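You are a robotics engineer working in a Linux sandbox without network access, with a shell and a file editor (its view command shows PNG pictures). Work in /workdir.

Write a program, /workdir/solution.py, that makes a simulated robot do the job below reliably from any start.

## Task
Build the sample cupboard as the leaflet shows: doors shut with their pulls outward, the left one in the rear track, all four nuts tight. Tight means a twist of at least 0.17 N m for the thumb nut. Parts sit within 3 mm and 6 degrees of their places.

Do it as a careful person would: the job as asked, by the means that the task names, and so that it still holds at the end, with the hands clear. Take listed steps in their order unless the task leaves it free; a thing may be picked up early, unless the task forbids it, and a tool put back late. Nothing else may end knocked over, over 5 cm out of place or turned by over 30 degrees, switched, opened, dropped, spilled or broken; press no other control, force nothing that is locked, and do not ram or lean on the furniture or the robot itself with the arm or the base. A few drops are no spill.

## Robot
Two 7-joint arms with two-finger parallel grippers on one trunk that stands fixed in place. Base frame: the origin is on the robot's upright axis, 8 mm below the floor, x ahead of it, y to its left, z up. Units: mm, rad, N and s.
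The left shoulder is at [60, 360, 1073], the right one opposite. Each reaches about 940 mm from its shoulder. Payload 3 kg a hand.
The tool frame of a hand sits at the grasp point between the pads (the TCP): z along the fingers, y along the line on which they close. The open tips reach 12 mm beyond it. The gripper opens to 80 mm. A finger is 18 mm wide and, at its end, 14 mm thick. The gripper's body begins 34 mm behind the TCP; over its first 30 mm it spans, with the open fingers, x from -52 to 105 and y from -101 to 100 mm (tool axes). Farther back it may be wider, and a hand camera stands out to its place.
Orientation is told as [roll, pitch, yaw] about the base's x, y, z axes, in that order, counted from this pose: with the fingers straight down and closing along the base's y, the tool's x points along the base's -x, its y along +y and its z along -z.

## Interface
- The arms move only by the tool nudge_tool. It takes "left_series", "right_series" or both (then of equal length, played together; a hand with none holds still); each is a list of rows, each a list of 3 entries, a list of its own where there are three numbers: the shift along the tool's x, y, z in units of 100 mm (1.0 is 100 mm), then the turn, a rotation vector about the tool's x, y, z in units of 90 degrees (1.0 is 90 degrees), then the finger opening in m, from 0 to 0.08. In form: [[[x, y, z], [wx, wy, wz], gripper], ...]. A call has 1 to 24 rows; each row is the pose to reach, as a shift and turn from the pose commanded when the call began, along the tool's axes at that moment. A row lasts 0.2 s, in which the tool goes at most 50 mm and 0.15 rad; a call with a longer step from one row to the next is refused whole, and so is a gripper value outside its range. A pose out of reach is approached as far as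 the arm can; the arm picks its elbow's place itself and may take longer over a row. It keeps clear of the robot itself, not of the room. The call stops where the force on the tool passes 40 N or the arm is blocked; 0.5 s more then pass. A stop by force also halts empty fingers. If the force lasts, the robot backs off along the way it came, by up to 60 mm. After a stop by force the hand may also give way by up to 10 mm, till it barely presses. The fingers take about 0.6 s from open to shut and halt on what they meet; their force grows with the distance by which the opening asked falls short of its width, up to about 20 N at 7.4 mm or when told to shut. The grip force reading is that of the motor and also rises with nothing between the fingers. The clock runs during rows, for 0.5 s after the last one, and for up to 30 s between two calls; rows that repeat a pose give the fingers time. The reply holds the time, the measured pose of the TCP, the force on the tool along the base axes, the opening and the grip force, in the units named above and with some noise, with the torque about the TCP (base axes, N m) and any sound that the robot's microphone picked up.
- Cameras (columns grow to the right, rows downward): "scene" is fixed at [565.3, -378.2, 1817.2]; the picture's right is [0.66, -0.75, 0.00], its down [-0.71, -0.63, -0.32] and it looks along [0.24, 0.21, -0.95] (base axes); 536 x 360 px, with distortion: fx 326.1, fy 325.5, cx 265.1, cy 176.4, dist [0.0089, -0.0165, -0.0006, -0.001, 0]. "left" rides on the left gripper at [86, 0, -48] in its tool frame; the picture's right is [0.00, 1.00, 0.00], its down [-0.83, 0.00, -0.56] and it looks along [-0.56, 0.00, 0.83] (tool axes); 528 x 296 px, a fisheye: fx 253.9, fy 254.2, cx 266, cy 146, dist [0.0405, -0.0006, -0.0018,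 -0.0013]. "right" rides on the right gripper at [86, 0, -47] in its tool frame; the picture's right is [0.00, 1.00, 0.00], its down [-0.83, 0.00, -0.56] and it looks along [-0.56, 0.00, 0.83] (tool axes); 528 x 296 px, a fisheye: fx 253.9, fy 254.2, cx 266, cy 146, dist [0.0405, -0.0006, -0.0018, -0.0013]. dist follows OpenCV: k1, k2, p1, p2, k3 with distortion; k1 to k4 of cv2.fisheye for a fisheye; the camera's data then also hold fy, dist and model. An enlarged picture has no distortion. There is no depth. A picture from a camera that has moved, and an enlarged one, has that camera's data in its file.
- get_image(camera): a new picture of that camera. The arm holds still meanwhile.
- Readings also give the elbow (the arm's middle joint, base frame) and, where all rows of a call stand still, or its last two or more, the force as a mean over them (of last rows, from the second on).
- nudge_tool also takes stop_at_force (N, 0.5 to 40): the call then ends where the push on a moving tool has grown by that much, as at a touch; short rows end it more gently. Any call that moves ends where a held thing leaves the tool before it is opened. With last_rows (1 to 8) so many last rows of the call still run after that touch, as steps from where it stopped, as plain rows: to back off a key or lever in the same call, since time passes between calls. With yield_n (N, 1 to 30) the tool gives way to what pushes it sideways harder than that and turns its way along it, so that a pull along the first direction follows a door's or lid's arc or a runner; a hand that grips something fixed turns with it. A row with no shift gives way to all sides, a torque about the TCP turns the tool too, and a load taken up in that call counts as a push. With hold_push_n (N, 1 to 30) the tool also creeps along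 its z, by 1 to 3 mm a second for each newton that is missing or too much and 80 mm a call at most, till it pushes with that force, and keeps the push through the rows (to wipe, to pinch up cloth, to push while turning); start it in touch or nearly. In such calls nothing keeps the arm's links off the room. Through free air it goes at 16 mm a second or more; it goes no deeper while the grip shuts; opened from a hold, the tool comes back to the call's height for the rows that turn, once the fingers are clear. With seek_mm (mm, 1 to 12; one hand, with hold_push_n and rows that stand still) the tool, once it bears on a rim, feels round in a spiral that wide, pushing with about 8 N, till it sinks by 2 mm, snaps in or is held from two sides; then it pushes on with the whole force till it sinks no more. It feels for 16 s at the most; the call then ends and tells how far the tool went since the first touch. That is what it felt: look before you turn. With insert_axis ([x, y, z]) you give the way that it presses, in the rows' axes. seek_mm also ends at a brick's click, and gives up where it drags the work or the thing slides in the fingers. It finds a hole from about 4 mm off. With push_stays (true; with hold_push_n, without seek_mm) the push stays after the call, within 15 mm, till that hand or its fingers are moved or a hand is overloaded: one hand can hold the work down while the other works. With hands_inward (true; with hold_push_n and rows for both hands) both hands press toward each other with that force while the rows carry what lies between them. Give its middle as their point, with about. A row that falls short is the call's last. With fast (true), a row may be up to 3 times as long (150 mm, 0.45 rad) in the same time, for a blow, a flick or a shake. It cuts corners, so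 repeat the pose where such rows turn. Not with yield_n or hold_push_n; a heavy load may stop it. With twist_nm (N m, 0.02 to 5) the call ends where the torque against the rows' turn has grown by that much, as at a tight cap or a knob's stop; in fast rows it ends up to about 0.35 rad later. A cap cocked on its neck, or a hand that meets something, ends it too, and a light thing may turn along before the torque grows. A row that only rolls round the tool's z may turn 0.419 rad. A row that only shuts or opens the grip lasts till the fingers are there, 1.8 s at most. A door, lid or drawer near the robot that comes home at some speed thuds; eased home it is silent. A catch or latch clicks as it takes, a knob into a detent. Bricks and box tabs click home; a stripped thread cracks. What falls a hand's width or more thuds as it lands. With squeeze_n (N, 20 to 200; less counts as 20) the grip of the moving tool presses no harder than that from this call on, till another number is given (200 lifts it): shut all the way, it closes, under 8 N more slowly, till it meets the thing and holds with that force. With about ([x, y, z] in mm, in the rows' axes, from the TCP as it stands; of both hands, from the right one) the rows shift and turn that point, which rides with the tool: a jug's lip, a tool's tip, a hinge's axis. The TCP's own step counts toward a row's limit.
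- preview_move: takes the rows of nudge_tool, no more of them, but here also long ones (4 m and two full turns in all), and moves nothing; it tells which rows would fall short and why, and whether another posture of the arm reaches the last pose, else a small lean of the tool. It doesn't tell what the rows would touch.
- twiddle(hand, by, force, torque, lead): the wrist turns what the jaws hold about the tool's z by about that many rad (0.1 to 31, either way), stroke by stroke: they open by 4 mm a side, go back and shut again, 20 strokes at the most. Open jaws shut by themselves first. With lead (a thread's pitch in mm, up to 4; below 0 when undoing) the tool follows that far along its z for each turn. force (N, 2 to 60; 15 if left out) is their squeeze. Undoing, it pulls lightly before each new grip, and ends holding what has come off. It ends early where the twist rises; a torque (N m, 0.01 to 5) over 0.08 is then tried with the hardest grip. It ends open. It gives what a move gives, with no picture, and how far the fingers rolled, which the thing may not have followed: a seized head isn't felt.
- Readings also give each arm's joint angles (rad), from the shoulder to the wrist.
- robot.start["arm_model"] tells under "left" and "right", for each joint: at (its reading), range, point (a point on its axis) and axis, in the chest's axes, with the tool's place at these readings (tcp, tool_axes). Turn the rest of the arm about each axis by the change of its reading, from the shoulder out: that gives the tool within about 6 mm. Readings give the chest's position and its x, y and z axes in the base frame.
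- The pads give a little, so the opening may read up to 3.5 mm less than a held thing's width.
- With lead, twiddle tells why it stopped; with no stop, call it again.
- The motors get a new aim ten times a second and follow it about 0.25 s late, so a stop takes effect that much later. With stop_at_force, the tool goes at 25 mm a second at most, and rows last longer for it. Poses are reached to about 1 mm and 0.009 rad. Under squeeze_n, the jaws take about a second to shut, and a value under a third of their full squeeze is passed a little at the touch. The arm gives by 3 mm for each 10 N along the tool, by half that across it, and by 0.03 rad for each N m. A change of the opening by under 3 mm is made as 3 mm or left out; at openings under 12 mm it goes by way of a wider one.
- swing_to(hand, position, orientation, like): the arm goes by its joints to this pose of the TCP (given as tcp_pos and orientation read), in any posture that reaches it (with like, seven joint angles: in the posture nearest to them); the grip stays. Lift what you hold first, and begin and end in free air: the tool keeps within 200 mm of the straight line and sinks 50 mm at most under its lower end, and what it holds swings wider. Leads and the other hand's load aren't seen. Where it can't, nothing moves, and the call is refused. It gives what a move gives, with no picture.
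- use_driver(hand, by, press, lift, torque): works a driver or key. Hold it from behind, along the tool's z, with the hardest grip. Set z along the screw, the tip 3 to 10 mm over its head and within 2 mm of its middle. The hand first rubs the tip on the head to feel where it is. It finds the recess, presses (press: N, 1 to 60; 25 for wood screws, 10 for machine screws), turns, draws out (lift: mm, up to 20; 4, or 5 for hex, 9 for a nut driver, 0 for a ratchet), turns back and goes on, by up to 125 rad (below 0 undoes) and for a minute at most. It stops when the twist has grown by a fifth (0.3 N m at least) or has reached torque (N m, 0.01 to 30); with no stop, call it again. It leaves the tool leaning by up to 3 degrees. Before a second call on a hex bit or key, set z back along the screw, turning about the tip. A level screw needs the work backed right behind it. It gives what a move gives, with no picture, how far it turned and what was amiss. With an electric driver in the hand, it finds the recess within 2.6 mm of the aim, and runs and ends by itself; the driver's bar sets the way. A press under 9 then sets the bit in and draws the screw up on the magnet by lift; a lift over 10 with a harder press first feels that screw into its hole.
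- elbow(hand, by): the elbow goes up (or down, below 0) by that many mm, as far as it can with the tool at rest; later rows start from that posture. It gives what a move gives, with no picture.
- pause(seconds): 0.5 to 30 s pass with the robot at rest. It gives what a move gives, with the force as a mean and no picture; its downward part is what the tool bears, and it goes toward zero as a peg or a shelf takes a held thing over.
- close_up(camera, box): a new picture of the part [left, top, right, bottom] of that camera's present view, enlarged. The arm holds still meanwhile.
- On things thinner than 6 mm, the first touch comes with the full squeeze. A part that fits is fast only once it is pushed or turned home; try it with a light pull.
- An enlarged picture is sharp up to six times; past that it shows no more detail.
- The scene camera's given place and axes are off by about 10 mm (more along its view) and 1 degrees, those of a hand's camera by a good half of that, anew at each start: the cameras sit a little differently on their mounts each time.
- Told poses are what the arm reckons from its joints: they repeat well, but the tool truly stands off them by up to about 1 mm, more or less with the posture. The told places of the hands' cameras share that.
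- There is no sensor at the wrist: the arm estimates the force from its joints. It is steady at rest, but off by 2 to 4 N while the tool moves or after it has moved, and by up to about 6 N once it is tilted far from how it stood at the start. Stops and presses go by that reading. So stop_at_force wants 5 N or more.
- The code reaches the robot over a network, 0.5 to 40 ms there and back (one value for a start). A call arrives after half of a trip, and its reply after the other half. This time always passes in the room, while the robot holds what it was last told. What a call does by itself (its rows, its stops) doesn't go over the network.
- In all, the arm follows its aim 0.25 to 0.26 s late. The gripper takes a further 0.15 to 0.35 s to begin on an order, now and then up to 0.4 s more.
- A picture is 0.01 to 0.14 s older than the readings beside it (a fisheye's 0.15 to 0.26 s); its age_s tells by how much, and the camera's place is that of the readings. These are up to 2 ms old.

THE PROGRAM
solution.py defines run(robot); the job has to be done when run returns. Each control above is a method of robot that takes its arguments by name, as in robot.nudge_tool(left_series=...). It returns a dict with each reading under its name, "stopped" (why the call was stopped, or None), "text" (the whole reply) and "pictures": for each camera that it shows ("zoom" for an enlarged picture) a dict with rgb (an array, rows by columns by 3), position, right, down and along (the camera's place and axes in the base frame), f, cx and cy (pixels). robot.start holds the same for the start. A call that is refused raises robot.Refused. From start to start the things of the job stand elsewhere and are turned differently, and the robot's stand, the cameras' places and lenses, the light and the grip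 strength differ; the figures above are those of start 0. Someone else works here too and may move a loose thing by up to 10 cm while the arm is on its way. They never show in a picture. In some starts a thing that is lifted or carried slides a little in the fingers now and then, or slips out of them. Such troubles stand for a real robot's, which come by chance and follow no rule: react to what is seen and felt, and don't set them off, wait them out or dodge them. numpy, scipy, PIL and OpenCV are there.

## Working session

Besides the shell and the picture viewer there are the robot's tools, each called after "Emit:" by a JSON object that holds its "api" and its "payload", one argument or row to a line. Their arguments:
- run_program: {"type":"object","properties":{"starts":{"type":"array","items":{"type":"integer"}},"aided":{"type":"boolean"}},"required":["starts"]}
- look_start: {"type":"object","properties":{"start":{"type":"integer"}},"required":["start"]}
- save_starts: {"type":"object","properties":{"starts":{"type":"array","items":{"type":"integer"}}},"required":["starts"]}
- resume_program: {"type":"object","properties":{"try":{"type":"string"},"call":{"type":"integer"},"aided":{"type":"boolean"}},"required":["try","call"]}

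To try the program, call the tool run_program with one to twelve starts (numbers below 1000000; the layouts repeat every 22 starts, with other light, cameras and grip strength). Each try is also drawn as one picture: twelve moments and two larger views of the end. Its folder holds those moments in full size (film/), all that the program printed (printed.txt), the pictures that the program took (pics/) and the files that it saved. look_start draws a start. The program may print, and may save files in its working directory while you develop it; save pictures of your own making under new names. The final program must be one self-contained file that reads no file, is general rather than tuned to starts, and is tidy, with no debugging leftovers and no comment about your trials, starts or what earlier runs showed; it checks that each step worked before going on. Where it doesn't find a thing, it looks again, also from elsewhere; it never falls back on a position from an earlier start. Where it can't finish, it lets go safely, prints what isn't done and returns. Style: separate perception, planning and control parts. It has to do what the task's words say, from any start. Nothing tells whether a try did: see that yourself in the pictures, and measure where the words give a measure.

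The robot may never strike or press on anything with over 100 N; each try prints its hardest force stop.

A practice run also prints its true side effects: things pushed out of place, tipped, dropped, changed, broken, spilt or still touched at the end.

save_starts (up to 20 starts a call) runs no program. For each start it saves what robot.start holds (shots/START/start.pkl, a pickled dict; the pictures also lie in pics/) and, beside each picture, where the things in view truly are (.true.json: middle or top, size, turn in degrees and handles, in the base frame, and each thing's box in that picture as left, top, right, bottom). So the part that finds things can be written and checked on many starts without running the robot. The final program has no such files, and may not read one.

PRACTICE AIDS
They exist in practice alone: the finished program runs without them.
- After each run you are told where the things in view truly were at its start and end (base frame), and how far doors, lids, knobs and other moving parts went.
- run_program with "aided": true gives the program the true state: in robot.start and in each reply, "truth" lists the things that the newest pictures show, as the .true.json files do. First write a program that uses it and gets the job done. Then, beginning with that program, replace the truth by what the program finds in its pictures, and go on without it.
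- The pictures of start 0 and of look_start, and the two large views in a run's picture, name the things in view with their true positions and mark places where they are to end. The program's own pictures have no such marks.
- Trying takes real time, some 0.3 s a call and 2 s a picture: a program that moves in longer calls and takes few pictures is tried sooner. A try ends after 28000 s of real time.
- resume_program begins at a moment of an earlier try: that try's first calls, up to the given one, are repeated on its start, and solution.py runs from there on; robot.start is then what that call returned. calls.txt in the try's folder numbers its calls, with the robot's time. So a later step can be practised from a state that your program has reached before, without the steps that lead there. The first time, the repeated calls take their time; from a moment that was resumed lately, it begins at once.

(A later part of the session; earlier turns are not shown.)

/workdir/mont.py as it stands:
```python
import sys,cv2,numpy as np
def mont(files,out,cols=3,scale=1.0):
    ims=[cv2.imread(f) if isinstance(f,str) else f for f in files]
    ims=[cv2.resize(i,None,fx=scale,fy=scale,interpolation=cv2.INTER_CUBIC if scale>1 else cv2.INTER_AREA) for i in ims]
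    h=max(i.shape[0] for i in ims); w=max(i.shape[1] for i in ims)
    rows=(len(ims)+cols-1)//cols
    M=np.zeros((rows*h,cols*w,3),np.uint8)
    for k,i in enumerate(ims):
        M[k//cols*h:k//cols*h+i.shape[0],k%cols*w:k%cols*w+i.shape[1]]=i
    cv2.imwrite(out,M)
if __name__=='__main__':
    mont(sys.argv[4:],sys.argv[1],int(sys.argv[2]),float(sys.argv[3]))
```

```bash
cd /workdir && ls -la . src dev runs && cat src/00_head.py src/10_shapes.py
```

```text
.:
total 44
drwxr-xr-x  8 agent agent 4096 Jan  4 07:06 .
drwxr-xr-x 22 root  root  4096 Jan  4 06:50 ..
drwxr-xr-x  3 agent agent 4096 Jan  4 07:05 dev
-rw-r--r--  1 agent agent  619 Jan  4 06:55 mont.py
drwxr-xr-x  2 agent agent 4096 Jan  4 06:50 pics
drwxr-xr-x  7 agent agent 4096 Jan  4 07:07 runs
drwxr-xr-x 42 agent agent 4096 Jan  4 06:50 shots
-rw-r--r--  1 agent agent 2308 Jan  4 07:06 solution.py
drwxr-xr-x  2 agent agent 4096 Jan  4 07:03 src
drwxr-xr-x  3 agent agent 4096 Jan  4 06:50 start0

dev:
total 40
drwxr-xr-x 3 agent agent 4096 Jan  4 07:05 .
drwxr-xr-x 8 agent agent 4096 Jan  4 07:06 ..
drwxr-xr-x 2 agent agent 4096 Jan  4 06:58 __pycache__
-rw-r--r-- 1 agent agent 2089 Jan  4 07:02 g1.py
-rw-r--r-- 1 agent agent 6676 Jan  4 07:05 g2.py
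-rw-r--r-- 1 agent agent 1472 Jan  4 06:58 log.py
-rw-r--r-- 1 agent agent 1127 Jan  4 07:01 tri.py
-rw-r--r-- 1 agent agent  898 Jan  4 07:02 vis.py
-rw-r--r-- 1 agent agent 2887 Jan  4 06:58 x0.py

runs:
total 28
drwxr-xr-x 7 agent agent 4096 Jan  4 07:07 .
drwxr-xr-x 8 agent agent 4096 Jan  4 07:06 ..
drwxr-xr-x 4 agent agent 4096 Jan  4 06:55 003_start7
drwxr-xr-x 4 agent agent 4096 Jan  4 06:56 004_start7
drwxr-xr-x 4 agent agent 4096 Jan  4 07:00 005_start7
drwxr-xr-x 4 agent agent 4096 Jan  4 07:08 006_start31
drwxr-xr-x 4 agent agent 4096 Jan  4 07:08 006_start9

src:
total 40
drwxr-xr-x 2 agent agent  4096 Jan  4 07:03 .
drwxr-xr-x 8 agent agent  4096 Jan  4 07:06 ..
-rw-r--r-- 1 agent agent  2614 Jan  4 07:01 00_head.py
-rw-r--r-- 1 agent agent  8625 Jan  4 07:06 10_shapes.py
-rw-r--r-- 1 agent agent 14300 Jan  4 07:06 20_vision.py
"""Builds the sample cupboard with two arms.

The file has five parts: geometry, the kit's shapes, perception, planning and
control; the job at its end ties them together. Units are mm, rad, N and s.
A pose is a 4 x 4 matrix; unless said otherwise it is given in the base frame.
"""
import itertools
from dataclasses import dataclass, field

import cv2
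import numpy as np
from scipy.spatial import cKDTree
from scipy.spatial.transform import Rotation

# ======================================================================
# Geometry
# ======================================================================

UP = np.array([0.0, 0.0, 1.0])
SIDES = ("left", "right")
FINGERS_DOWN = np.diag([-1.0, 1.0, -1.0, 1.0])


def pose(shift=(0, 0, 0), turn=(0, 0, 0)):
    """The pose with this position and rotation vector."""
    out = np.eye(4)
    out[:3, :3] = cv2.Rodrigues(np.array(turn, float))[0]
    out[:3, 3] = shift
    return out


def at(x=0.0, y=0.0, z=0.0, yaw=0.0):
    return pose((x, y, z), (0, 0, yaw))


def raised(frame, height):
    return at(z=height) @ frame


def inverse(frame):
    out = np.eye(4)
    out[:3, :3] = frame[:3, :3].T
    out[:3, 3] = -frame[:3, :3].T @ frame[:3, 3]
    return out


def apply(frame, points):
    return np.asarray(points, float) @ frame[:3, :3].T + frame[:3, 3]


def turn_of(frame):
    return Rotation.from_matrix(frame[:3, :3]).as_rotvec()


def yaw_of(frame):
    return np.arctan2(frame[1, 0], frame[0, 0])


def tilt_of(frame):
    return np.arccos(np.clip(frame[2, 2], -1, 1))


def upright(frame):
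    return at(*frame[:3, 3], yaw=yaw_of(frame))


def wrap(angle, period=2 * np.pi):
    return (angle + period / 2) % period - period / 2


def unit(vectors):
    return vectors / (np.linalg.norm(vectors, axis=-1, keepdims=True) + 1e-12)


def step_between(start, end):
    """Shift and turn from one pose to another, along the first one's axes."""
    relative = inverse(start) @ end
    return np.r_[relative[:3, 3], turn_of(relative)]


def stepped(frame, step):
    return frame @ pose(step[:3], step[3:])


def distance(start, end):
    """How far two poses are apart: (mm, rad)."""
    step = step_between(start, end)
    return np.linalg.norm(step[:3]), np.linalg.norm(step[3:])


def between(start, end, length, angle):
    """Poses on the straight way to end, no farther apart than length and angle."""
    step = step_between(start, end)
    count = int(max(1, np.ceil(np.linalg.norm(step[:3]) / length),
                    np.ceil(np.linalg.norm(step[3:]) / angle)))
    return [stepped(start, step * k / count) for k in range(1, count + 1)]


# ======================================================================
# The kit's shapes
# ======================================================================


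def span(value):
    """A (low, high) pair, or a width that is centred on zero."""
    return (-value / 2, value / 2) if np.isscalar(value) else tuple(sorted(value))


def block(x, y, z):
    return np.array([span(x), span(y), span(z)], float).T


def around(middle, width):
    return middle - width / 2, middle + width / 2


class Shape:
    """Blocks and upright cylinders, with the edges that a camera sees of them.

    The origin is the middle of the foot. rods are (x, y, radius, low, high),
    rings are (centre, radius, axis) and lines are pairs of points on a face.
    """

    def __init__(self, name, blocks=(), rods=(), rings=(), lines=(), symmetry=2):
        self.name = name
        self.symmetry = symmetry
        self.blocks = np.array(blocks, float).reshape(-1, 2, 3)
        self.rods = np.array(rods, float).reshape(-1, 5)
        self.solids = np.array(list(self.blocks) + [
            block(around(x, 2 * r), around(y, 2 * r), (low, high)) for x, y, r, low, high in rods])
        self.low, self.high = self.solids[:, 0].min(0), self.solids[:, 1].max(0)
        self.middle = (self.low + self.high) / 2
        self.height = self.high[2]
        self.corners = np.array(list(itertools.product(*zip(self.low, self.high))))
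        pieces = [edge for low, high in self.blocks for edge in self._block_edges(low, high)]
        pieces += [self._line(*ends) for ends in lines]
        pieces += [arc for ring in rings for arc in self._ring(*ring)]
        self.pieces = [piece for piece in pieces if len(piece[0])]
        self.edges = self._joined(self.pieces)

    @staticmethod
    def _joined(pieces):
        numbers = [np.full(len(points), k) for k, (points, _) in enumerate(pieces)]
        return (np.concatenate([p for p, _ in pieces]), np.concatenate([t for _, t in pieces]),
                np.concatenate(numbers))

    @staticmethod
    def _line(start, end):
        start, end = np.array(start, float), np.array(end, float)
        length, tangent = np.linalg.norm(end - start), unit(end - start)
        along = np.linspace(1, length - 1, int(length - 0.9) if length > 3.5 else 0)
        return start + along[:, None] * tangent, np.tile(tangent, (len(along), 1))

    @staticmethod
    def _ring(centre, radius, axis):
        first, second = np.eye(3)[(axis + 1) % 3], np.eye(3)[(axis + 2) % 3]
        angles = np.linspace(0, 2 * np.pi, 4 * int(2 * radius + 0.1), endpoint=False)
        for arc in np.split(angles[:, None], 4):
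            yield (np.array(centre) + radius * (np.cos(arc) * first + np.sin(arc) * second),
                   np.cos(arc) * second - np.sin(arc) * first)

    def _block_edges(self, low, high):
        """The stretches of a block's edges that stick out of the whole shape."""
        for axis in range(3):
            others = [k for k in range(3) if k != axis]
            for corner in itertools.product(*[(low[k], high[k]) for k in others]):
                start, end = low.copy(), high.copy()
                start[others] = end[others] = corner
                points, tangents = self._line(start, end)
                filled = np.zeros(len(points), int)
                for signs in itertools.product((-0.2, 0.2), repeat=2):
                    probe = points[:, None].copy()
                    probe[:, 0, others] += signs
                    filled += ((probe > self.blocks[:, 0]) & (probe < self.blocks[:, 1])).all(2).any(1)
                yield points[filled == 1], tangents[filled == 1]

    def edges_from(self, eye):
        """Points, tangents and edge numbers, with the cylinders' outlines as seen from eye."""
        if not len(self.rods):
            return self.edges
        pieces = list(self.pieces)
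        for x, y, radius, low, high in self.rods:
            towards = np.arctan2(eye[1] - y, eye[0] - x)
            half = np.arccos(min(1.0, radius / (np.hypot(eye[0] - x, eye[1] - y) + 1e-9)))
            for angle in (towards - half, towards + half):
                u, v = x + radius * np.cos(angle), y + radius * np.sin(angle)
                pieces.append(self._line((u, v, low), (u, v, high)))
        return self._joined(pieces)

    def hides(self, points, eye, margin):
        """Which points the shape, grown by margin, hides from eye."""
        ray = eye - points
        ray[np.abs(ray) < 1e-9] = 1e-9

        def crossing(low, high, origin, way):
            a, b = (low - margin - origin) / way, (high + margin - origin) / way
            return np.maximum(np.minimum(a, b).max(-1), 0), np.minimum(np.maximum(a, b).min(-1), 1)

        hidden = np.zeros(len(points), bool)
        near = np.flatnonzero(np.less(*crossing(self.low, self.high, points, ray)))
        points, ray = points[near], ray[near]
        hit = np.less(*crossing(self.blocks[:, 0], self.blocks[:, 1], points[:, None], ray[:, None])).any(1)
        for x, y, radius, low, high in self.rods:
            enter, leave = crossing(low, high, points[:, 2:], ray[:, 2:])
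            offset, square = points[:, :2] - (x, y), (ray[:, :2] ** 2).sum(1)
            closest = np.clip(-(offset * ray[:, :2]).sum(1) / square, enter, leave)
            gap = np.linalg.norm(offset + closest[:, None] * ray[:, :2], axis=1)
            hit |= (enter < leave) & (gap < radius + margin)
        hidden[near] = hit
        return hidden


@dataclass(eq=False)
class Body:
    """A shape at a pose."""
    shape: Shape
    pose: np.ndarray

    @property
    def middle(self):
        return apply(self.pose, self.shape.middle)

    @property
    def corners(self):
        return apply(self.pose, self.shape.corners)


def fluted_panel(name, width, height, flutes, blocks=(), rings=(), symmetry=2):
    """A twin-wall panel; the mouths of its flutes show in its upper and lower edge."""
    pitch = (width - 1.25) / flutes
    lines = []
    for k, z in itertools.product(range(flutes), (0, height)):
        left, right = around((k - (flutes - 1) / 2) * pitch, pitch - 1.25)
        mouth = [(left, -2.75, z), (right, -2.75, z), (right, 2.75, z), (left, 2.75, z)]
        lines += list(zip(mouth, mouth[1:] + mouth[:1]))
    return Shape(name, [block(width, 8, (0, height)), *blocks], rings=rings, lines=lines, symmetry=symmetry)


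FLOOR = 15.0            # the base plate's upper face above the table
ROD_TIP = 169.0
ROD_PLACES = [(x, y) for y in (55.0, -55.0) for x in (-135.0, 135.0)]
POST_HEIGHT = 130.0
SIGNS = (-1, 1)

# The cupboard's front is towards -y; its left side, seen from there, towards -x.
BASE = Shape(
    "base",
    [block(299.7, 139.7, (3.7, FLOOR))]
    + [block(around(x, 9.7), around(y, 9.7), (FLOOR, FLOOR + 14)) for x, y in ROD_PLACES]
    + [block(241.8, around(y, 1.95), (FLOOR, FLOOR + 20)) for y in (-66.6, -55, -43.4)]
    + [block(around(6 * s, 1.95), (-43, 40.5), (FLOOR, FLOOR + 15)) for s in SIGNS]
    + [block(13.95, (40.5, 42.4), (FLOOR, FLOOR + 15))],
    rods=[(x, y, 2.95, FLOOR + 14, ROD_TIP - 1.5) for x, y in ROD_PLACES],
    rings=[((x, y, ROD_TIP - 0.3), 2.0, 2) for x, y in ROD_PLACES], symmetry=1)
POST = Shape(
    "corner post",
    [block((4.7 * a, 12.8 * a), (4.7 * b, 12.8 * b), (0, POST_HEIGHT)) for a in SIGNS for b in SIGNS]
    + [block((5.5 * s, 8 * s), 16, (0, POST_HEIGHT)) for s in SIGNS]
    + [block(16, (5.5 * s, 8 * s), (0, POST_HEIGHT)) for s in SIGNS], symmetry=4)
BACK = fluted_panel("back panel", 252.4, 129.4, 15)
SIDE = fluted_panel("side panel", 92.4, 129.4, 5, [block(59.8, (-16, -4), (61.3, 68.3))], symmetry=1)
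DIVIDER = fluted_panel("divider", 78, 68, 5)
DOOR = fluted_panel("door", 128, 126, 8, symmetry=1,
                    rings=[((-42, 4.1 * s, 63), r, 1) for s in SIGNS for r in (8.4, 11.5)])
SHELF = Shape("shelf", [block(258, 80, (0, 8))] + [block(199.6, (34.2 * s, 38.9 * s), (8, 24)) for s in SIGNS])
TOP = Shape(
    "top",
    [block(299.7, 139.7, (0, 10)), block(110, 13.2, (32.8, 45.8))]
    + [block(around(46 * s, 11.4), 11.4, (10, 32.8)) for s in SIGNS]
    + [block(236, around(y, 2), (-8, 0)) for y in (-68.4, -41.6)],
    rings=[((x, y, 10), 4.05, 2) for x, y in ROD_PLACES], symmetry=1)
NUT = Shape("thumb nut", rods=[(0, 0, 11.9, 4, 16), (0, 0, 8, 0, 4)],
            rings=[((0, 0, 16), 11.8, 2), ((0, 0, 16), 3.0, 2), ((0, 0, 4), 11.9, 2)], symmetry=0)
RACK_SLOTS = (-93, -31, 31, 93)
RACK = Shape("rack", [block(250, 216, (0, 8))]
             + [block(250, around(y + 9.8 * s, 9.8), (8, 30)) for y in RACK_SLOTS for s in SIGNS])
STAND = Shape("stand", [block(240, 47.6, (0, 12))])
```

```bash
cd /workdir && cat src/20_vision.py && cat dev/x0.py dev/log.py dev/vis.py
```

```text
# ======================================================================
# Perception: fitting the shapes' edges to pictures
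# ======================================================================

DIRECTIONS = 8      # edges are sorted into so many directions


class View:
    """A pinhole picture, with the edges in it and the pose of its camera."""

    def __init__(self, picture, eye, hands=()):
        self.eye = eye
        self.hands = list(hands)
        self.told = np.eye(4)
        axes = np.array([picture["right"], picture["down"], picture["along"]]).T
        self.told[:3, :3] = Rotation.from_matrix(axes).as_matrix()
        self.told[:3, 3] = picture["position"]
        self.focal = picture["f"]
        self.centre = np.array([picture["cx"], picture["cy"]]) - 0.3
        self.image = cv2.GaussianBlur(np.asarray(picture["rgb"], np.float32), (0, 0), 0.6)
        self.size = np.array(self.image.shape[1::-1])
        self.noise = max(0.35, float(np.median(np.linalg.norm(
            self.image[::3, 2:] - self.image[::3, :-2], axis=2))) / 2)
        self._distances = None

    @property
    def pose(self):
        return self.told @ self.eye.correction

    def project(self, points):
        """Pixels and depths of points in the base frame."""
        local = apply(inverse(self.pose), points)
        depth = local[..., 2]
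        return local[..., :2] / np.maximum(depth, 1.0)[..., None] * self.focal + self.centre, depth

    def holds(self, pixels, depth):
        return (depth > 10) & ((pixels > 3) & (pixels < self.size - 4)).all(-1)

    def sees(self, points, bodies=()):
        """Which points are in the picture with no hand and none of the bodies before them."""
        seen = self.holds(*self.project(points))
        eye = self.pose[:3, 3]
        for body in [*self.hands, *bodies]:
            into, left = inverse(body.pose), np.flatnonzero(seen)
            seen[left] = ~body.shape.hides(apply(into, points[left]), apply(into, eye), 0.8)
        return seen

    def sample(self, pixels):
        """The colours at an array of pixels."""
        grid = np.asarray(pixels, np.float32).reshape(len(pixels), -1, 2)
        if not grid.size:
            return np.zeros(np.shape(pixels)[:-1] + (3,))
        colours = cv2.remap(self.image, grid, None, cv2.INTER_CUBIC, borderMode=cv2.BORDER_REPLICATE)
        return colours.reshape(np.shape(pixels)[:-1] + (3,))

    def colours(self, points, bodies=()):
        """The colours of those points that are in sight."""
        return self.sample(self.project(points[self.sees(points, bodies)])[0])

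    @property
    def edge_distances(self):
        """For each direction, every pixel's distance to the next edge that runs that way."""
        if self._distances is None:
            self._distances = edge_distances(self.image, self.noise)
        return self._distances


def edge_distances(image, noise):
    dx, dy = cv2.Sobel(image, cv2.CV_32F, 1, 0), cv2.Sobel(image, cv2.CV_32F, 0, 1)
    xx, yy, xy = (dx * dx).sum(2), (dy * dy).sum(2), (dx * dy).sum(2)
    angle = 0.5 * np.arctan2(cv2.blur(2 * xy, (3, 3)), cv2.blur(xx - yy, (3, 3)))
    size = np.sqrt(xx + yy)
    limit = 8 * (1.5 + 2.5 * noise)
    edges = cv2.Canny((size * np.cos(angle)).astype(np.int16), (size * np.sin(angle)).astype(np.int16),
                      limit, 1.8 * limit, L2gradient=True) > 0
    return np.array([
        cv2.distanceTransform(np.uint8(~(edges & (np.abs(wrap(angle - k * np.pi / DIRECTIONS, np.pi)) < 0.36))),
                              cv2.DIST_L2, 3).clip(0, 60) for k in range(DIRECTIONS)])


def direction_of(normals):
    return np.round(np.arctan2(normals[:, 1], normals[:, 0]) * DIRECTIONS / np.pi).astype(int) % DIRECTIONS


class Outline:
    """The edge points of a body that a view should show."""

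    def __init__(self, body, view, others=(), spacing=4.0):
        self.view = view
        eye = apply(inverse(body.pose), view.pose[:3, 3])
        local, tangents, numbers = body.shape.edges_from(eye)
        points = apply(body.pose, local)
        pixels, depth = view.project(points)
        run = view.project(apply(body.pose, local + tangents))[0] - pixels
        stride = np.linalg.norm(run, axis=1)
        keep = np.diff(np.floor(np.cumsum(stride.clip(0, spacing)) / spacing), prepend=-1) > 0
        keep &= view.holds(pixels, depth) & (stride * depth > 0.15 * view.focal)
        keep = np.flatnonzero(keep)
        keep = keep[~body.shape.hides(local[keep], eye, -0.1)]
        keep = keep[view.sees(points[keep], others)]
        keep = keep[~self._crowded(pixels[keep], unit(run[keep]), numbers[keep], spacing)]
        self.points, self.pixels, self.numbers = points[keep], pixels[keep], numbers[keep]
        self.tangents = unit(run[keep])
        self.normals = self.tangents[:, ::-1] * (1, -1)
        self.scale = view.focal / depth[keep]
        self.count = np.bincount(self.numbers)[self.numbers]

    def __len__(self):
        return len(self.points)

    @staticmethod
    def _crowded(pixels, tangents, numbers, spacing):
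        """Points whose edge runs too close beside another one to be told from it."""
        crowded = np.zeros(len(pixels), bool)
        if len(pixels):
            a, b = cKDTree(pixels).query_pairs(spacing, output_type="ndarray").T
            gap = np.abs(((pixels[a] - pixels[b]) * tangents[a, ::-1] * (1, -1)).sum(1))
            clash = (numbers[a] != numbers[b]) & (np.abs((tangents[a] * tangents[b]).sum(1)) > 0.95)
            clash &= (gap > 0.7) & (gap < 2.0)
            crowded[np.where(numbers[a] > numbers[b], a, b)[clash]] = True
        return crowded

    def motion(self, frame):
        """Pixel shift of each point for a small step of the body along and about frame's axes."""
        camera = self.view.pose
        slope = (self.pixels - self.view.centre) / self.view.focal
        per_mm = (camera[:3, :2].T - slope[:, :, None] * camera[:3, 2]) * self.scale[:, None, None]
        per_mm = per_mm @ frame[:3, :3]
        return np.concatenate([per_mm, np.cross(apply(inverse(frame), self.points)[:, None], per_mm)], axis=2)

    def find_edges(self, reach):
        """Looks across each point for the nearest contrasts: sets offsets and strengths."""
        across = np.arange(-reach - 1, reach + 1.1, 0.5)
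        line = self.pixels[:, None] + across[:, None] * self.normals[:, None]
        profile = sum(self.view.sample(line + k * self.tangents[:, None]) for k in (-1.3, 0, 1.3)) / 3
        slope = np.linalg.norm(profile[:, 2:] - profile[:, :-2], axis=2)
        before, here, after = slope[:, :-2], slope[:, 1:-1], slope[:, 2:]
        peaks = np.where((here > before) & (here >= after), here, 0)
        place = across[2:-2] + 0.25 * (after - before) / np.maximum(2 * here - before - after, 1e-6)
        best = np.argsort(-peaks, axis=1)[:, :4]
        peaks = np.take_along_axis(peaks, best, 1)
        self.offsets = np.where(peaks > 0, np.take_along_axis(place, best, 1), 0)
        self.strengths = peaks ** 2 / (peaks ** 2 + (1.2 + 2.5 * self.view.noise) ** 2)
        self.strengths *= np.sqrt(np.minimum(1, 3 * peaks / (peaks[:, :1] + 1e-6)))
        self.variance = 0.3 ** 2 + self.count * (0.15 ** 2 + (0.1 * self.scale) ** 2) / 2

    def matches(self, shift, width):
        """With the points moved by shift pixels: the offsets to aim at and how sure each is."""
        width = np.hypot(width, 0.12 * self.scale)[:, None]
        fits = self.strengths * np.exp(-0.5 * ((self.offsets - shift[:, None]) / width) ** 2)
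        sharp = fits ** 3
        return (sharp * self.offsets).sum(1) / (sharp.sum(1) + 1e-30), fits.max(1)


@dataclass
class Fit:
    """A measured pose, the share of the expected edges that was found, and their number."""
    pose: np.ndarray
    score: float = 0.0
    points: int = 0
    spread: np.ndarray = field(default_factory=lambda: np.full(6, np.inf))


def solve_matches(outlines, slopes, sigma, done, widths):
    """The step of the unknowns that lays the outlines on their edges, and its covariance.

    slopes tell how the unknowns move each point across its edge; sigma is their
    spread before the measurement, and done the step that was taken already.
    """
    step = np.zeros(len(sigma))
    for width in widths:
        matrix, pull = np.diag(sigma ** -2.0), -done / sigma ** 2
        for outline, slope in zip(outlines, slopes):
            aim, sure = outline.matches(slope @ step, width)
            weighted = slope.T * (sure / (sure + 0.15) / outline.variance)
            matrix, pull = matrix + weighted @ slope, pull + weighted @ aim
        step = np.linalg.solve(matrix, pull)
    return step, np.linalg.inv(matrix)


def measured_outlines(body, views, others, reach):
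    outlines = [Outline(body, view, others) for view in views]
    outlines = [outline for outline in outlines if len(outline)]
    for outline in outlines:
        outline.find_edges(reach)
    return outlines


def across(outline, frame):
    return np.einsum("nk,nkj->nj", outline.normals, outline.motion(frame))


def refine(body, views, sigma, pivot, others=(), start=np.zeros(6)):
    """Lays a body that is within a few pixels of its place exactly on the edges."""
    sigma, done = np.array(sigma, float), start.copy()
    fixed = inverse(pivot) @ body.pose
    fit = Fit(body.pose)
    for reach, widths in ((6, (2.5, 2.5, 1.8, 1.3, 1.0)), (4, (1.2, 0.9, 0.7, 0.6, 0.6))):
        frame = stepped(pivot, done)
        outlines = measured_outlines(Body(body.shape, frame @ fixed), views, others, reach)
        if not outlines:
            return fit
        slopes = [across(outline, frame) for outline in outlines]
        step, covariance = solve_matches(outlines, slopes, sigma, done, widths)
        done = step_between(pivot, stepped(frame, step))
        found = np.concatenate([o.matches(s @ step, 0.9)[1] for o, s in zip(outlines, slopes)])
        weights = np.concatenate([o.count for o in outlines]) ** -0.5
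        fit = Fit(stepped(pivot, done) @ fixed, float(np.average(found, weights=weights)), len(found),
                  np.sqrt(np.diag(covariance)))
    return fit


def likely_steps(body, views, sigma, pivot, others, count):
    """Steps within about 2.5 sigma that bring the body's outline near edges of its direction."""
    random = np.random.default_rng(0)
    outlines = [outline for outline in (Outline(body, view, others, 6.0) for view in views) if len(outline)]
    if not outlines:
        return []
    tables = []
    for outline in outlines:
        chance = outline.count ** -0.5
        chosen = random.choice(len(outline), min(len(outline), 240 // len(outlines)), False, chance / chance.sum())
        tables.append((outline.view, outline.pixels[chosen], outline.motion(pivot)[chosen],
                       direction_of(outline.normals[chosen])))
    motion = np.concatenate([table[2] for table in tables]).reshape(-1, 6)
    metric = 2 * motion.T @ motion / len(motion)

    def rate(steps, width):
        total = 0
        for view, pixels, slope, directions in tables:
            moved = pixels[:, :, None] + slope @ steps.T + 0.5
            x, y = (moved[:, k].clip(0, view.size[k] - 1).astype(int) for k in (0, 1))
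            total += (1 / (1 + (view.edge_distances[directions[:, None], y, x] / width) ** 2)).sum(0)
        return 2 * total / len(motion) - 0.004 * ((steps / sigma) ** 2).sum(1)

    def distinct(steps, rates, apart, number):
        kept = []
        while len(kept) < number and rates.max() > -np.inf:
            kept.append(steps[rates.argmax()])
            change = steps - kept[-1]
            rates = np.where(((change @ metric) * change).sum(1) < apart ** 2, -np.inf, rates)
        return np.array(kept)

    width = max(2.0, np.sqrt(np.diag(metric) @ sigma ** 2) / 5)
    steps = np.vstack([np.zeros(6), random.normal(size=(3000, 6)) * sigma * random.uniform(0.2, 1.4, (3000, 1))])
    for number in (24, 16, 10, 6):
        steps = distinct(steps, rate(steps, width), 1.5 * width, number)
        root = np.linalg.cholesky(np.linalg.inv(np.diag(sigma ** -2.0) * 4 + metric * 2 / width ** 2))
        steps = np.vstack([steps, np.repeat(steps, 70, 0) + random.normal(size=(70 * len(steps), 6)) @ root.T])
        width = max(1.3, width / 1.8)
    return distinct(steps, rate(steps, width), 4.0, count)


def locate(body, views, sigma, others=(), pivot=None):
    """Measures the pose of a body that is known to about sigma, along and about pivot's axes."""
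    pivot = body.pose if pivot is None else pivot
    sigma = np.array(sigma, float)
    fits = [refine(body, views, sigma, pivot, others, step)
            for step in likely_steps(body, views, sigma, pivot, others, 3)]
    return max(fits, key=lambda fit: fit.score, default=Fit(body.pose))


def calibrate(eye, body, views, others=()):
    """Finds how a hand camera truly sits on its mount, from views of one level body."""
    for view in views:
        view.eye = eye
    sigma = np.array([8, 8, 8, 0.002, 0.002, 0.05, 6, 6, 8, 0.015, 0.015, 0.015])
    singles = [locate(body, [view], (7, 7, 7, 0.012, 0.012, 0.025), others) for view in views]
    matrix, pull = np.diag(sigma ** -2.0), np.zeros(12)
    good = [(view, fit) for view, fit in zip(views, singles) if fit.score > 0.75 * max(f.score for f in singles)]
    for view, fit in good:
        outline = Outline(body, view, others)
        slope = np.concatenate([outline.motion(body.pose), -outline.motion(view.pose)], axis=2).reshape(-1, 12)
        aim = view.project(apply(fit.pose @ inverse(body.pose), outline.points))[0] - outline.pixels
        matrix, pull = matrix + slope.T @ slope / 50, pull + slope.T @ aim.ravel() / 50
    step, done = np.linalg.solve(matrix, pull), np.zeros(12)
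    for widths in ((2.5, 2, 1.5, 1), (1.2, 1, 0.8, 0.7), None):
        body.pose, eye.correction = stepped(body.pose, step[:6]), stepped(eye.correction, step[6:])
        done = done + step
        outlines = measured_outlines(body, [view for view, _ in good], others, 5)
        if widths:
            slopes = [np.hstack([across(o, body.pose), -across(o, o.view.pose)]) for o in outlines]
            step = solve_matches(outlines, slopes, sigma, done, widths)[0]
    return [float(outline.matches(np.zeros(len(outline)), 0.9)[1].mean()) for outline in outlines]


import numpy as np, pickle, time
from scipy.spatial.transform import Rotation as Rot
R0=np.diag([-1.,1.,-1.])
def rot(v): return Rot.from_rotvec(v).as_matrix()
def rz(a): return rot([0,0,a])
def ry(a): return rot([0,a,0])
def rx(a): return rot([a,0,0])
def rv(R): return Rot.from_matrix(R).as_rotvec()
def from_rpy(o): return Rot.from_euler('xyz',o).as_matrix()@R0
def to_rpy(R): return Rot.from_matrix(R@R0).as_euler('xyz')
CAMP=np.array([86,0,-47.5]); CAMR=np.array([[0,1,0],[-.8267,0,-.5627],[-.5627,0,.8267]]).T
class Arm:
    def __init__(s,robot,side):
        s.robot=robot; s.side=side; s.take(robot.start); s.sync(); s.gap=0.08
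    def take(s,r):
        s.r=r; s.mp=np.array(r[s.side+'_tcp_pos']); s.mR=from_rpy(r[s.side+'_orientation'])
    def sync(s): s.p=s.mp.copy(); s.R=s.mR.copy()
    def move(s,p,R=None,gap=None,step=45,**kw):
        R=s.R if R is None else R; p=np.array(p,float)
        if gap is not None: s.gap=gap
        while True:
            d=s.R.T@(p-s.p); w=rv(s.R.T@R)
            n=int(max(1,np.ceil(np.linalg.norm(d)/step),np.ceil(np.linalg.norm(w)/0.14)))
            m=min(n,24)
            rows=[[list(d*k/n/100),list(w*k/n/(np.pi/2)),s.gap] for k in range(1,m+1)]
            t=time.time()
            r=s.robot.nudge_tool(**{s.side+'_series':rows},**kw)
            s.take(r); s.p=s.p+s.R@d*m/n; s.R=s.R@rot(w*m/n)
            print(s.side,'move',m,'rows %.2fs'%(time.time()-t),'clock',r['clock'],'err',np.round(s.mp-s.p,1),np.round(rv(s.mR@s.R.T),3),'F',r[s.side+'_contact_force'],r['stopped'],list(r['pictures']))
            if r['stopped'] or np.linalg.norm(s.mp-s.p)>5:
                print(r['text']); s.sync(); return r
            if m==n: return r
    def look(s,target,dist,yaw=0,pitch=0):
        R=rz(yaw)@ry(pitch)@R0
        c=np.array(target)-dist*(R@CAMR)[:,2]
        return s.move(c-R@CAMP,R)
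def fish(u,v):
    r=np.hypot(u,v)+1e-12; t=np.arctan(r); d=t*(1+.0405*t*t)
    return np.array([266+253.9*d*u/r,146+254.2*d*v/r])
def zoom(robot,a,target,half):
    C=a.mR@CAMR; c=a.mp+a.mR@CAMP
    q=C.T@(np.array(target)-c); u,v=q[:2]/q[2]; h=half/q[2]
    l=fish(u-h,v); r=fish(u+h,v); m=fish(u,v)
    hh=max(4,(r[0]-l[0])/8)
    box=[float(max(0,l[0])),float(np.clip(m[1]-hh,0,288)),float(min(528,r[0])),float(np.clip(m[1]+hh,8,296))]
    try:
        z=robot.close_up(camera=a.side,box=box)['pictures']['zoom']
        print('zoom',np.round(box,1),'want',np.round([u,v,h],3),'got',np.round([(263.5-z['cx'])/z['f'],(263.5-z['cy'])/z['f'],264/z['f']],3),z['rgb'].shape)
    except robot.Refused as e: print('refused',box,e)
def still(a,n=2,**kw):
    r=a.robot.nudge_tool(**{a.side+'_series':[[[0,0,0],[0,0,0],a.gap]]*n},**kw); a.take(r)
    print(a.side,'still F',r[a.side+'_contact_force'],'M',r[a.side+'_moment'],'gap',r[a.side+'_finger_gap'],'grip',r[a.side+'_grip_force'],'err',np.round(a.mp-a.p,1),r['stopped'])
    return r
"""dev only: record every call, and load a record again"""
import pickle, glob, cv2, time, copy
class Logged:
    def __init__(s, robot):
        s._r=robot; s.Refused=robot.Refused; s.start=robot.start; s._f=open('log.pkl','wb'); s.n=0; s.nz=0
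        s._put('start',{},robot.start)
    def _put(s,name,kw,r):
        if isinstance(r,dict):
            r=dict(r); r['pictures']={c:{k:v for k,v in p.items() if k!='rgb'} for c,p in r.get('pictures',{}).items()}
        pickle.dump((name,kw,r),s._f); s._f.flush()
    def __getattr__(s,name):
        f=getattr(s._r,name)
        def g(**kw):
            s.n+=1
            try: r=f(**kw)
            except s.Refused as e:
                s._put(name,kw,str(e)); raise
            if name=='close_up': s.nz+=1
            if 'truth' in r and r['truth']: s.truth=r['truth']
            s._put(name,kw,r); return r
        return g
def load(d,images=True):
    out=[]
    with open(d+'/log.pkl','rb') as f:
        while True:
            try: out.append(pickle.load(f))
            except Exception: break
    files={c:sorted(glob.glob(d+'/pics/*_%s.png'%c),key=lambda n:int(n.split('/')[-1].split('_')[0])) for c in ['zoom','left','right','scene']}
    for name,kw,r in out:
        if isinstance(r,dict):
            for c,p in r['pictures'].items():
                if files[c]:
                    p['file']=files[c].pop(0)
                    if images: p['rgb']=cv2.imread(p['file'])[:,:,::-1].copy()
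    return out
import sys,time; sys.path.insert(0,'/workdir/dev'); sys.path.insert(0,'/workdir')
import glob
for f in sorted(glob.glob('/workdir/src/*.py')): exec(compile(open(f).read(),f,'exec'))
from log import load
from mont import mont
np.set_printoptions(precision=3,suppress=True,linewidth=200)
def draw(view,bodies,others=(),k=1):
    im=cv2.resize(np.clip(view.image,0,255).astype(np.uint8)[:,:,::-1],None,fx=k,fy=k,interpolation=cv2.INTER_CUBIC).copy()
    for b in bodies:
        o=Outline(b,view,[c for c in [*bodies,*others] if c is not b])
        if not len(o): continue
        o.find_edges(4); s=o.matches(np.zeros(len(o)),0.9)[1]
        for p,q in zip(o.pixels,s):
            x,y=np.round((p+.5)*k-.5).astype(int); im[y:y+1+(k>1),x:x+1+(k>1)]=(0,255,0) if q>0.4 else (0,0,255)
    return im
def ps(T): return '(%.1f %.1f %.1f | %.3f %.3f yaw %.2f)'%(*T[:3,3],*(T[:2,2]),np.degrees(yaw_of(T)))
```

```bash
cd /workdir && cat solution.py && ls runs/006_start9 runs/006_start9/film runs/006_start9/pics && cat runs/006_start9/calls.txt | cut -c1-200 && ls shots/0 shots/0/pics
```

```text
import sys; sys.path.insert(0,'/workdir/dev')
from x0 import *
from log import Logged
def run(robot):
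    print('T0',time.time())
    robot=Logged(robot)
    L=Arm(robot,'left'); Rr=Arm(robot,'right')
    def frame(o,deg): return lambda x,y,z: np.array(o)+rz(np.radians(deg))@np.array([x,y,z])
    B=frame([740,-52,731],-99); K=frame([718,251,731],-86); BK=frame([901,294,731],-86); S=frame([903,-89,731],-95)
    for rows in ([[[-1,0,0],[0,0,0],.08]],[[[-5,0,0],[0,0,0],.08],[[0,0,0],[0,0,1],.08],[[0,0,0],[0,0,1.9],.08],[[0,0,0],[0,0,2.9],.08]],[[[0,-5,0],[0,0,0],.08]]):
        t=time.time(); r=robot.preview_move(left_series=rows); print(time.time()-t,{k:v for k,v in r.items() if k!='truth'})
    # shelf, leaning
    Rr.move([600,-250,1050]); R=rz(np.radians(-5))@ry(-0.3)@rz(np.pi/2)@R0
    Rr.move(S(0,-36.5,240),R,0.03); Rr.move(S(0,-36.5,60)); Rr.move(S(0,-36.5,25),step=10); Rr.gap=0; still(Rr,5); zoom(robot,Rr,Rr.mp,150)
    Rr.move(S(0,-36.5,60)); zoom(robot,Rr,Rr.mp,150); Rr.move(S(0,-36.5,25),step=10); Rr.gap=.03; still(Rr,5); Rr.move(S(0,-36.5,240))
    # base
    R=rz(np.radians(-9))@R0
    Rr.move(B(0,-10,240),R,0.04); Rr.move(B(0,-10,60)); still(Rr,3); Rr.move(B(0,-10,30),step=10); Rr.gap=0; still(Rr,5)
    Rr.move(B(0,-10,40),step=3,stop_at_force=25); still(Rr,3); zoom(robot,Rr,Rr.mp,150)
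    Rr.move(Rr.p+[0,0,15],step=5,stop_at_force=25); still(Rr,3);
    Rr.move(Rr.p+B(-45,-35,0)-B(0,0,0),step=10,stop_at_force=25); Rr.move([*Rr.p[:2],761],step=5,stop_at_force=15); Rr.gap=.04; still(Rr,4); Rr.move(Rr.p+[0,0,220]); Rr.move([500,-400,1050])
    # back panel, leaning
    R=rz(np.radians(4))@ry(-0.3)@rz(-np.pi/2)@R0
    L.move(BK(0,0,230),R,0.04); L.move(BK(0,0,132),step=20); L.gap=0; still(L,5); zoom(robot,L,L.mp,150)
    for k in range(4): L.move(L.p+[0,0,7],step=4); still(L,2)
    L.move(L.p+[0,0,30]); zoom(robot,L,L.mp,150)
    L.move(L.p+[-20,0,100]); L.move([600,300,1100],rz(-np.pi/2)@R0); still(L); zoom(robot,L,L.mp,150)
    # rack: pull at its front rails
    R=rz(np.radians(4))@rz(np.pi/2)@R0
    L.move([450,550,1150])
    R=rz(np.radians(40))@ry(-0.8)@R0
    Rr.move(K(60,-45,300),R,0.0); Rr.move(K(60,-45,28),step=30)
    Rr.move(K(60,-10,28),step=3,stop_at_force=20); still(Rr,3); Rr.move(K(60,-45,28)); Rr.move(K(60,-45,300))
    print('T1',time.time())
runs/006_start9:
calls.txt
film
film.png
log.pkl
pics
printed.txt
solution.py

runs/006_start9/film:
00_0s.png
01_6s.png
02_13s.png
03_24s.png
04_30s.png
05_39s.png
06_45s.png
07_51s.png
08_57s.png
09_69s.png
10_75s.png
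11_75s.png

runs/006_start9/pics:
000_left.json
000_left.png
000_right.json
000_right.png
000_scene.json
000_scene.png
010_zoom.json
010_zoom.png
012_zoom.json
012_zoom.png
026_zoom.json
026_zoom.png
040_zoom.json
040_zoom.png
051_zoom.json
051_zoom.png
056_zoom.json
056_zoom.png
1 0.0 s preview_move
2 0.1 s preview_move
3 0.1 s preview_move
4 1.2 s nudge_tool
5 4.3 s nudge_tool
6 6.1 s nudge_tool
7 7.1 s nudge_tool
8 9.0 s nudge_tool
9 9.0 s close_up
10 9.9 s nudge_tool
11 9.9 s close_up
12 10.9 s nudge_tool
13 12.8 s nudge_tool
14 14.3 s nudge_tool
15 17.3 s nudge_tool
16 18.7 s nudge_tool
17 19.9 s nudge_tool
18 21.0 s nudge_tool
19 22.9 s nudge_tool
20 24.3 s nudge_tool
21 25.4 s nudge_tool
22 25.4 s close_up
23 26.6 s nudge_tool
24 27.7 s nudge_tool
25 30.5 s nudge_tool
26 32.0 s nudge_tool
27 33.8 s nudge_tool
28 35.3 s nudge_tool
29 38.8 s nudge_tool
30 41.6 s nudge_tool
31 43.2 s nudge_tool
32 45.3 s nudge_tool
33 45.3 s close_up
34 46.3 s nudge_tool
35 47.2 s nudge_tool
36 48.9 s nudge_tool
37 49.8 s nudge_tool
38 50.8 s nudge_tool
39 51.7 s nudge_tool
40 52.6 s nudge_tool
41 53.7 s nudge_tool
42 54.6 s nudge_tool
43 54.6 s close_up
44 56.5 s nudge_tool
45 59.2 s nudge_tool
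46 60.9 s nudge_tool
47 60.9 s close_up
48 62.7 s nudge_tool
49 66.8 s nudge_tool
50 68.7 s nudge_tool
51 70.7 s nudge_tool
52 72.5 s nudge_tool
53 73.5 s nudge_tool
54 74.8 s nudge_tool
shots/0:
pics
start.pkl

shots/0/pics:
000_left.json
000_left.png
000_left.true.json
000_right.json
000_right.png
000_right.true.json
000_scene.json
000_scene.png
000_scene.true.json
```

View /workdir/start0/pics/000_scene.png

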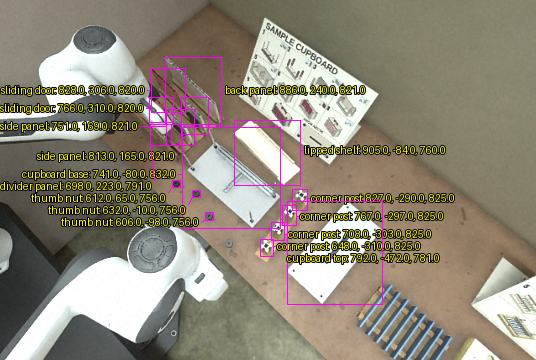

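View /workdir/runs/006_start9/film.png

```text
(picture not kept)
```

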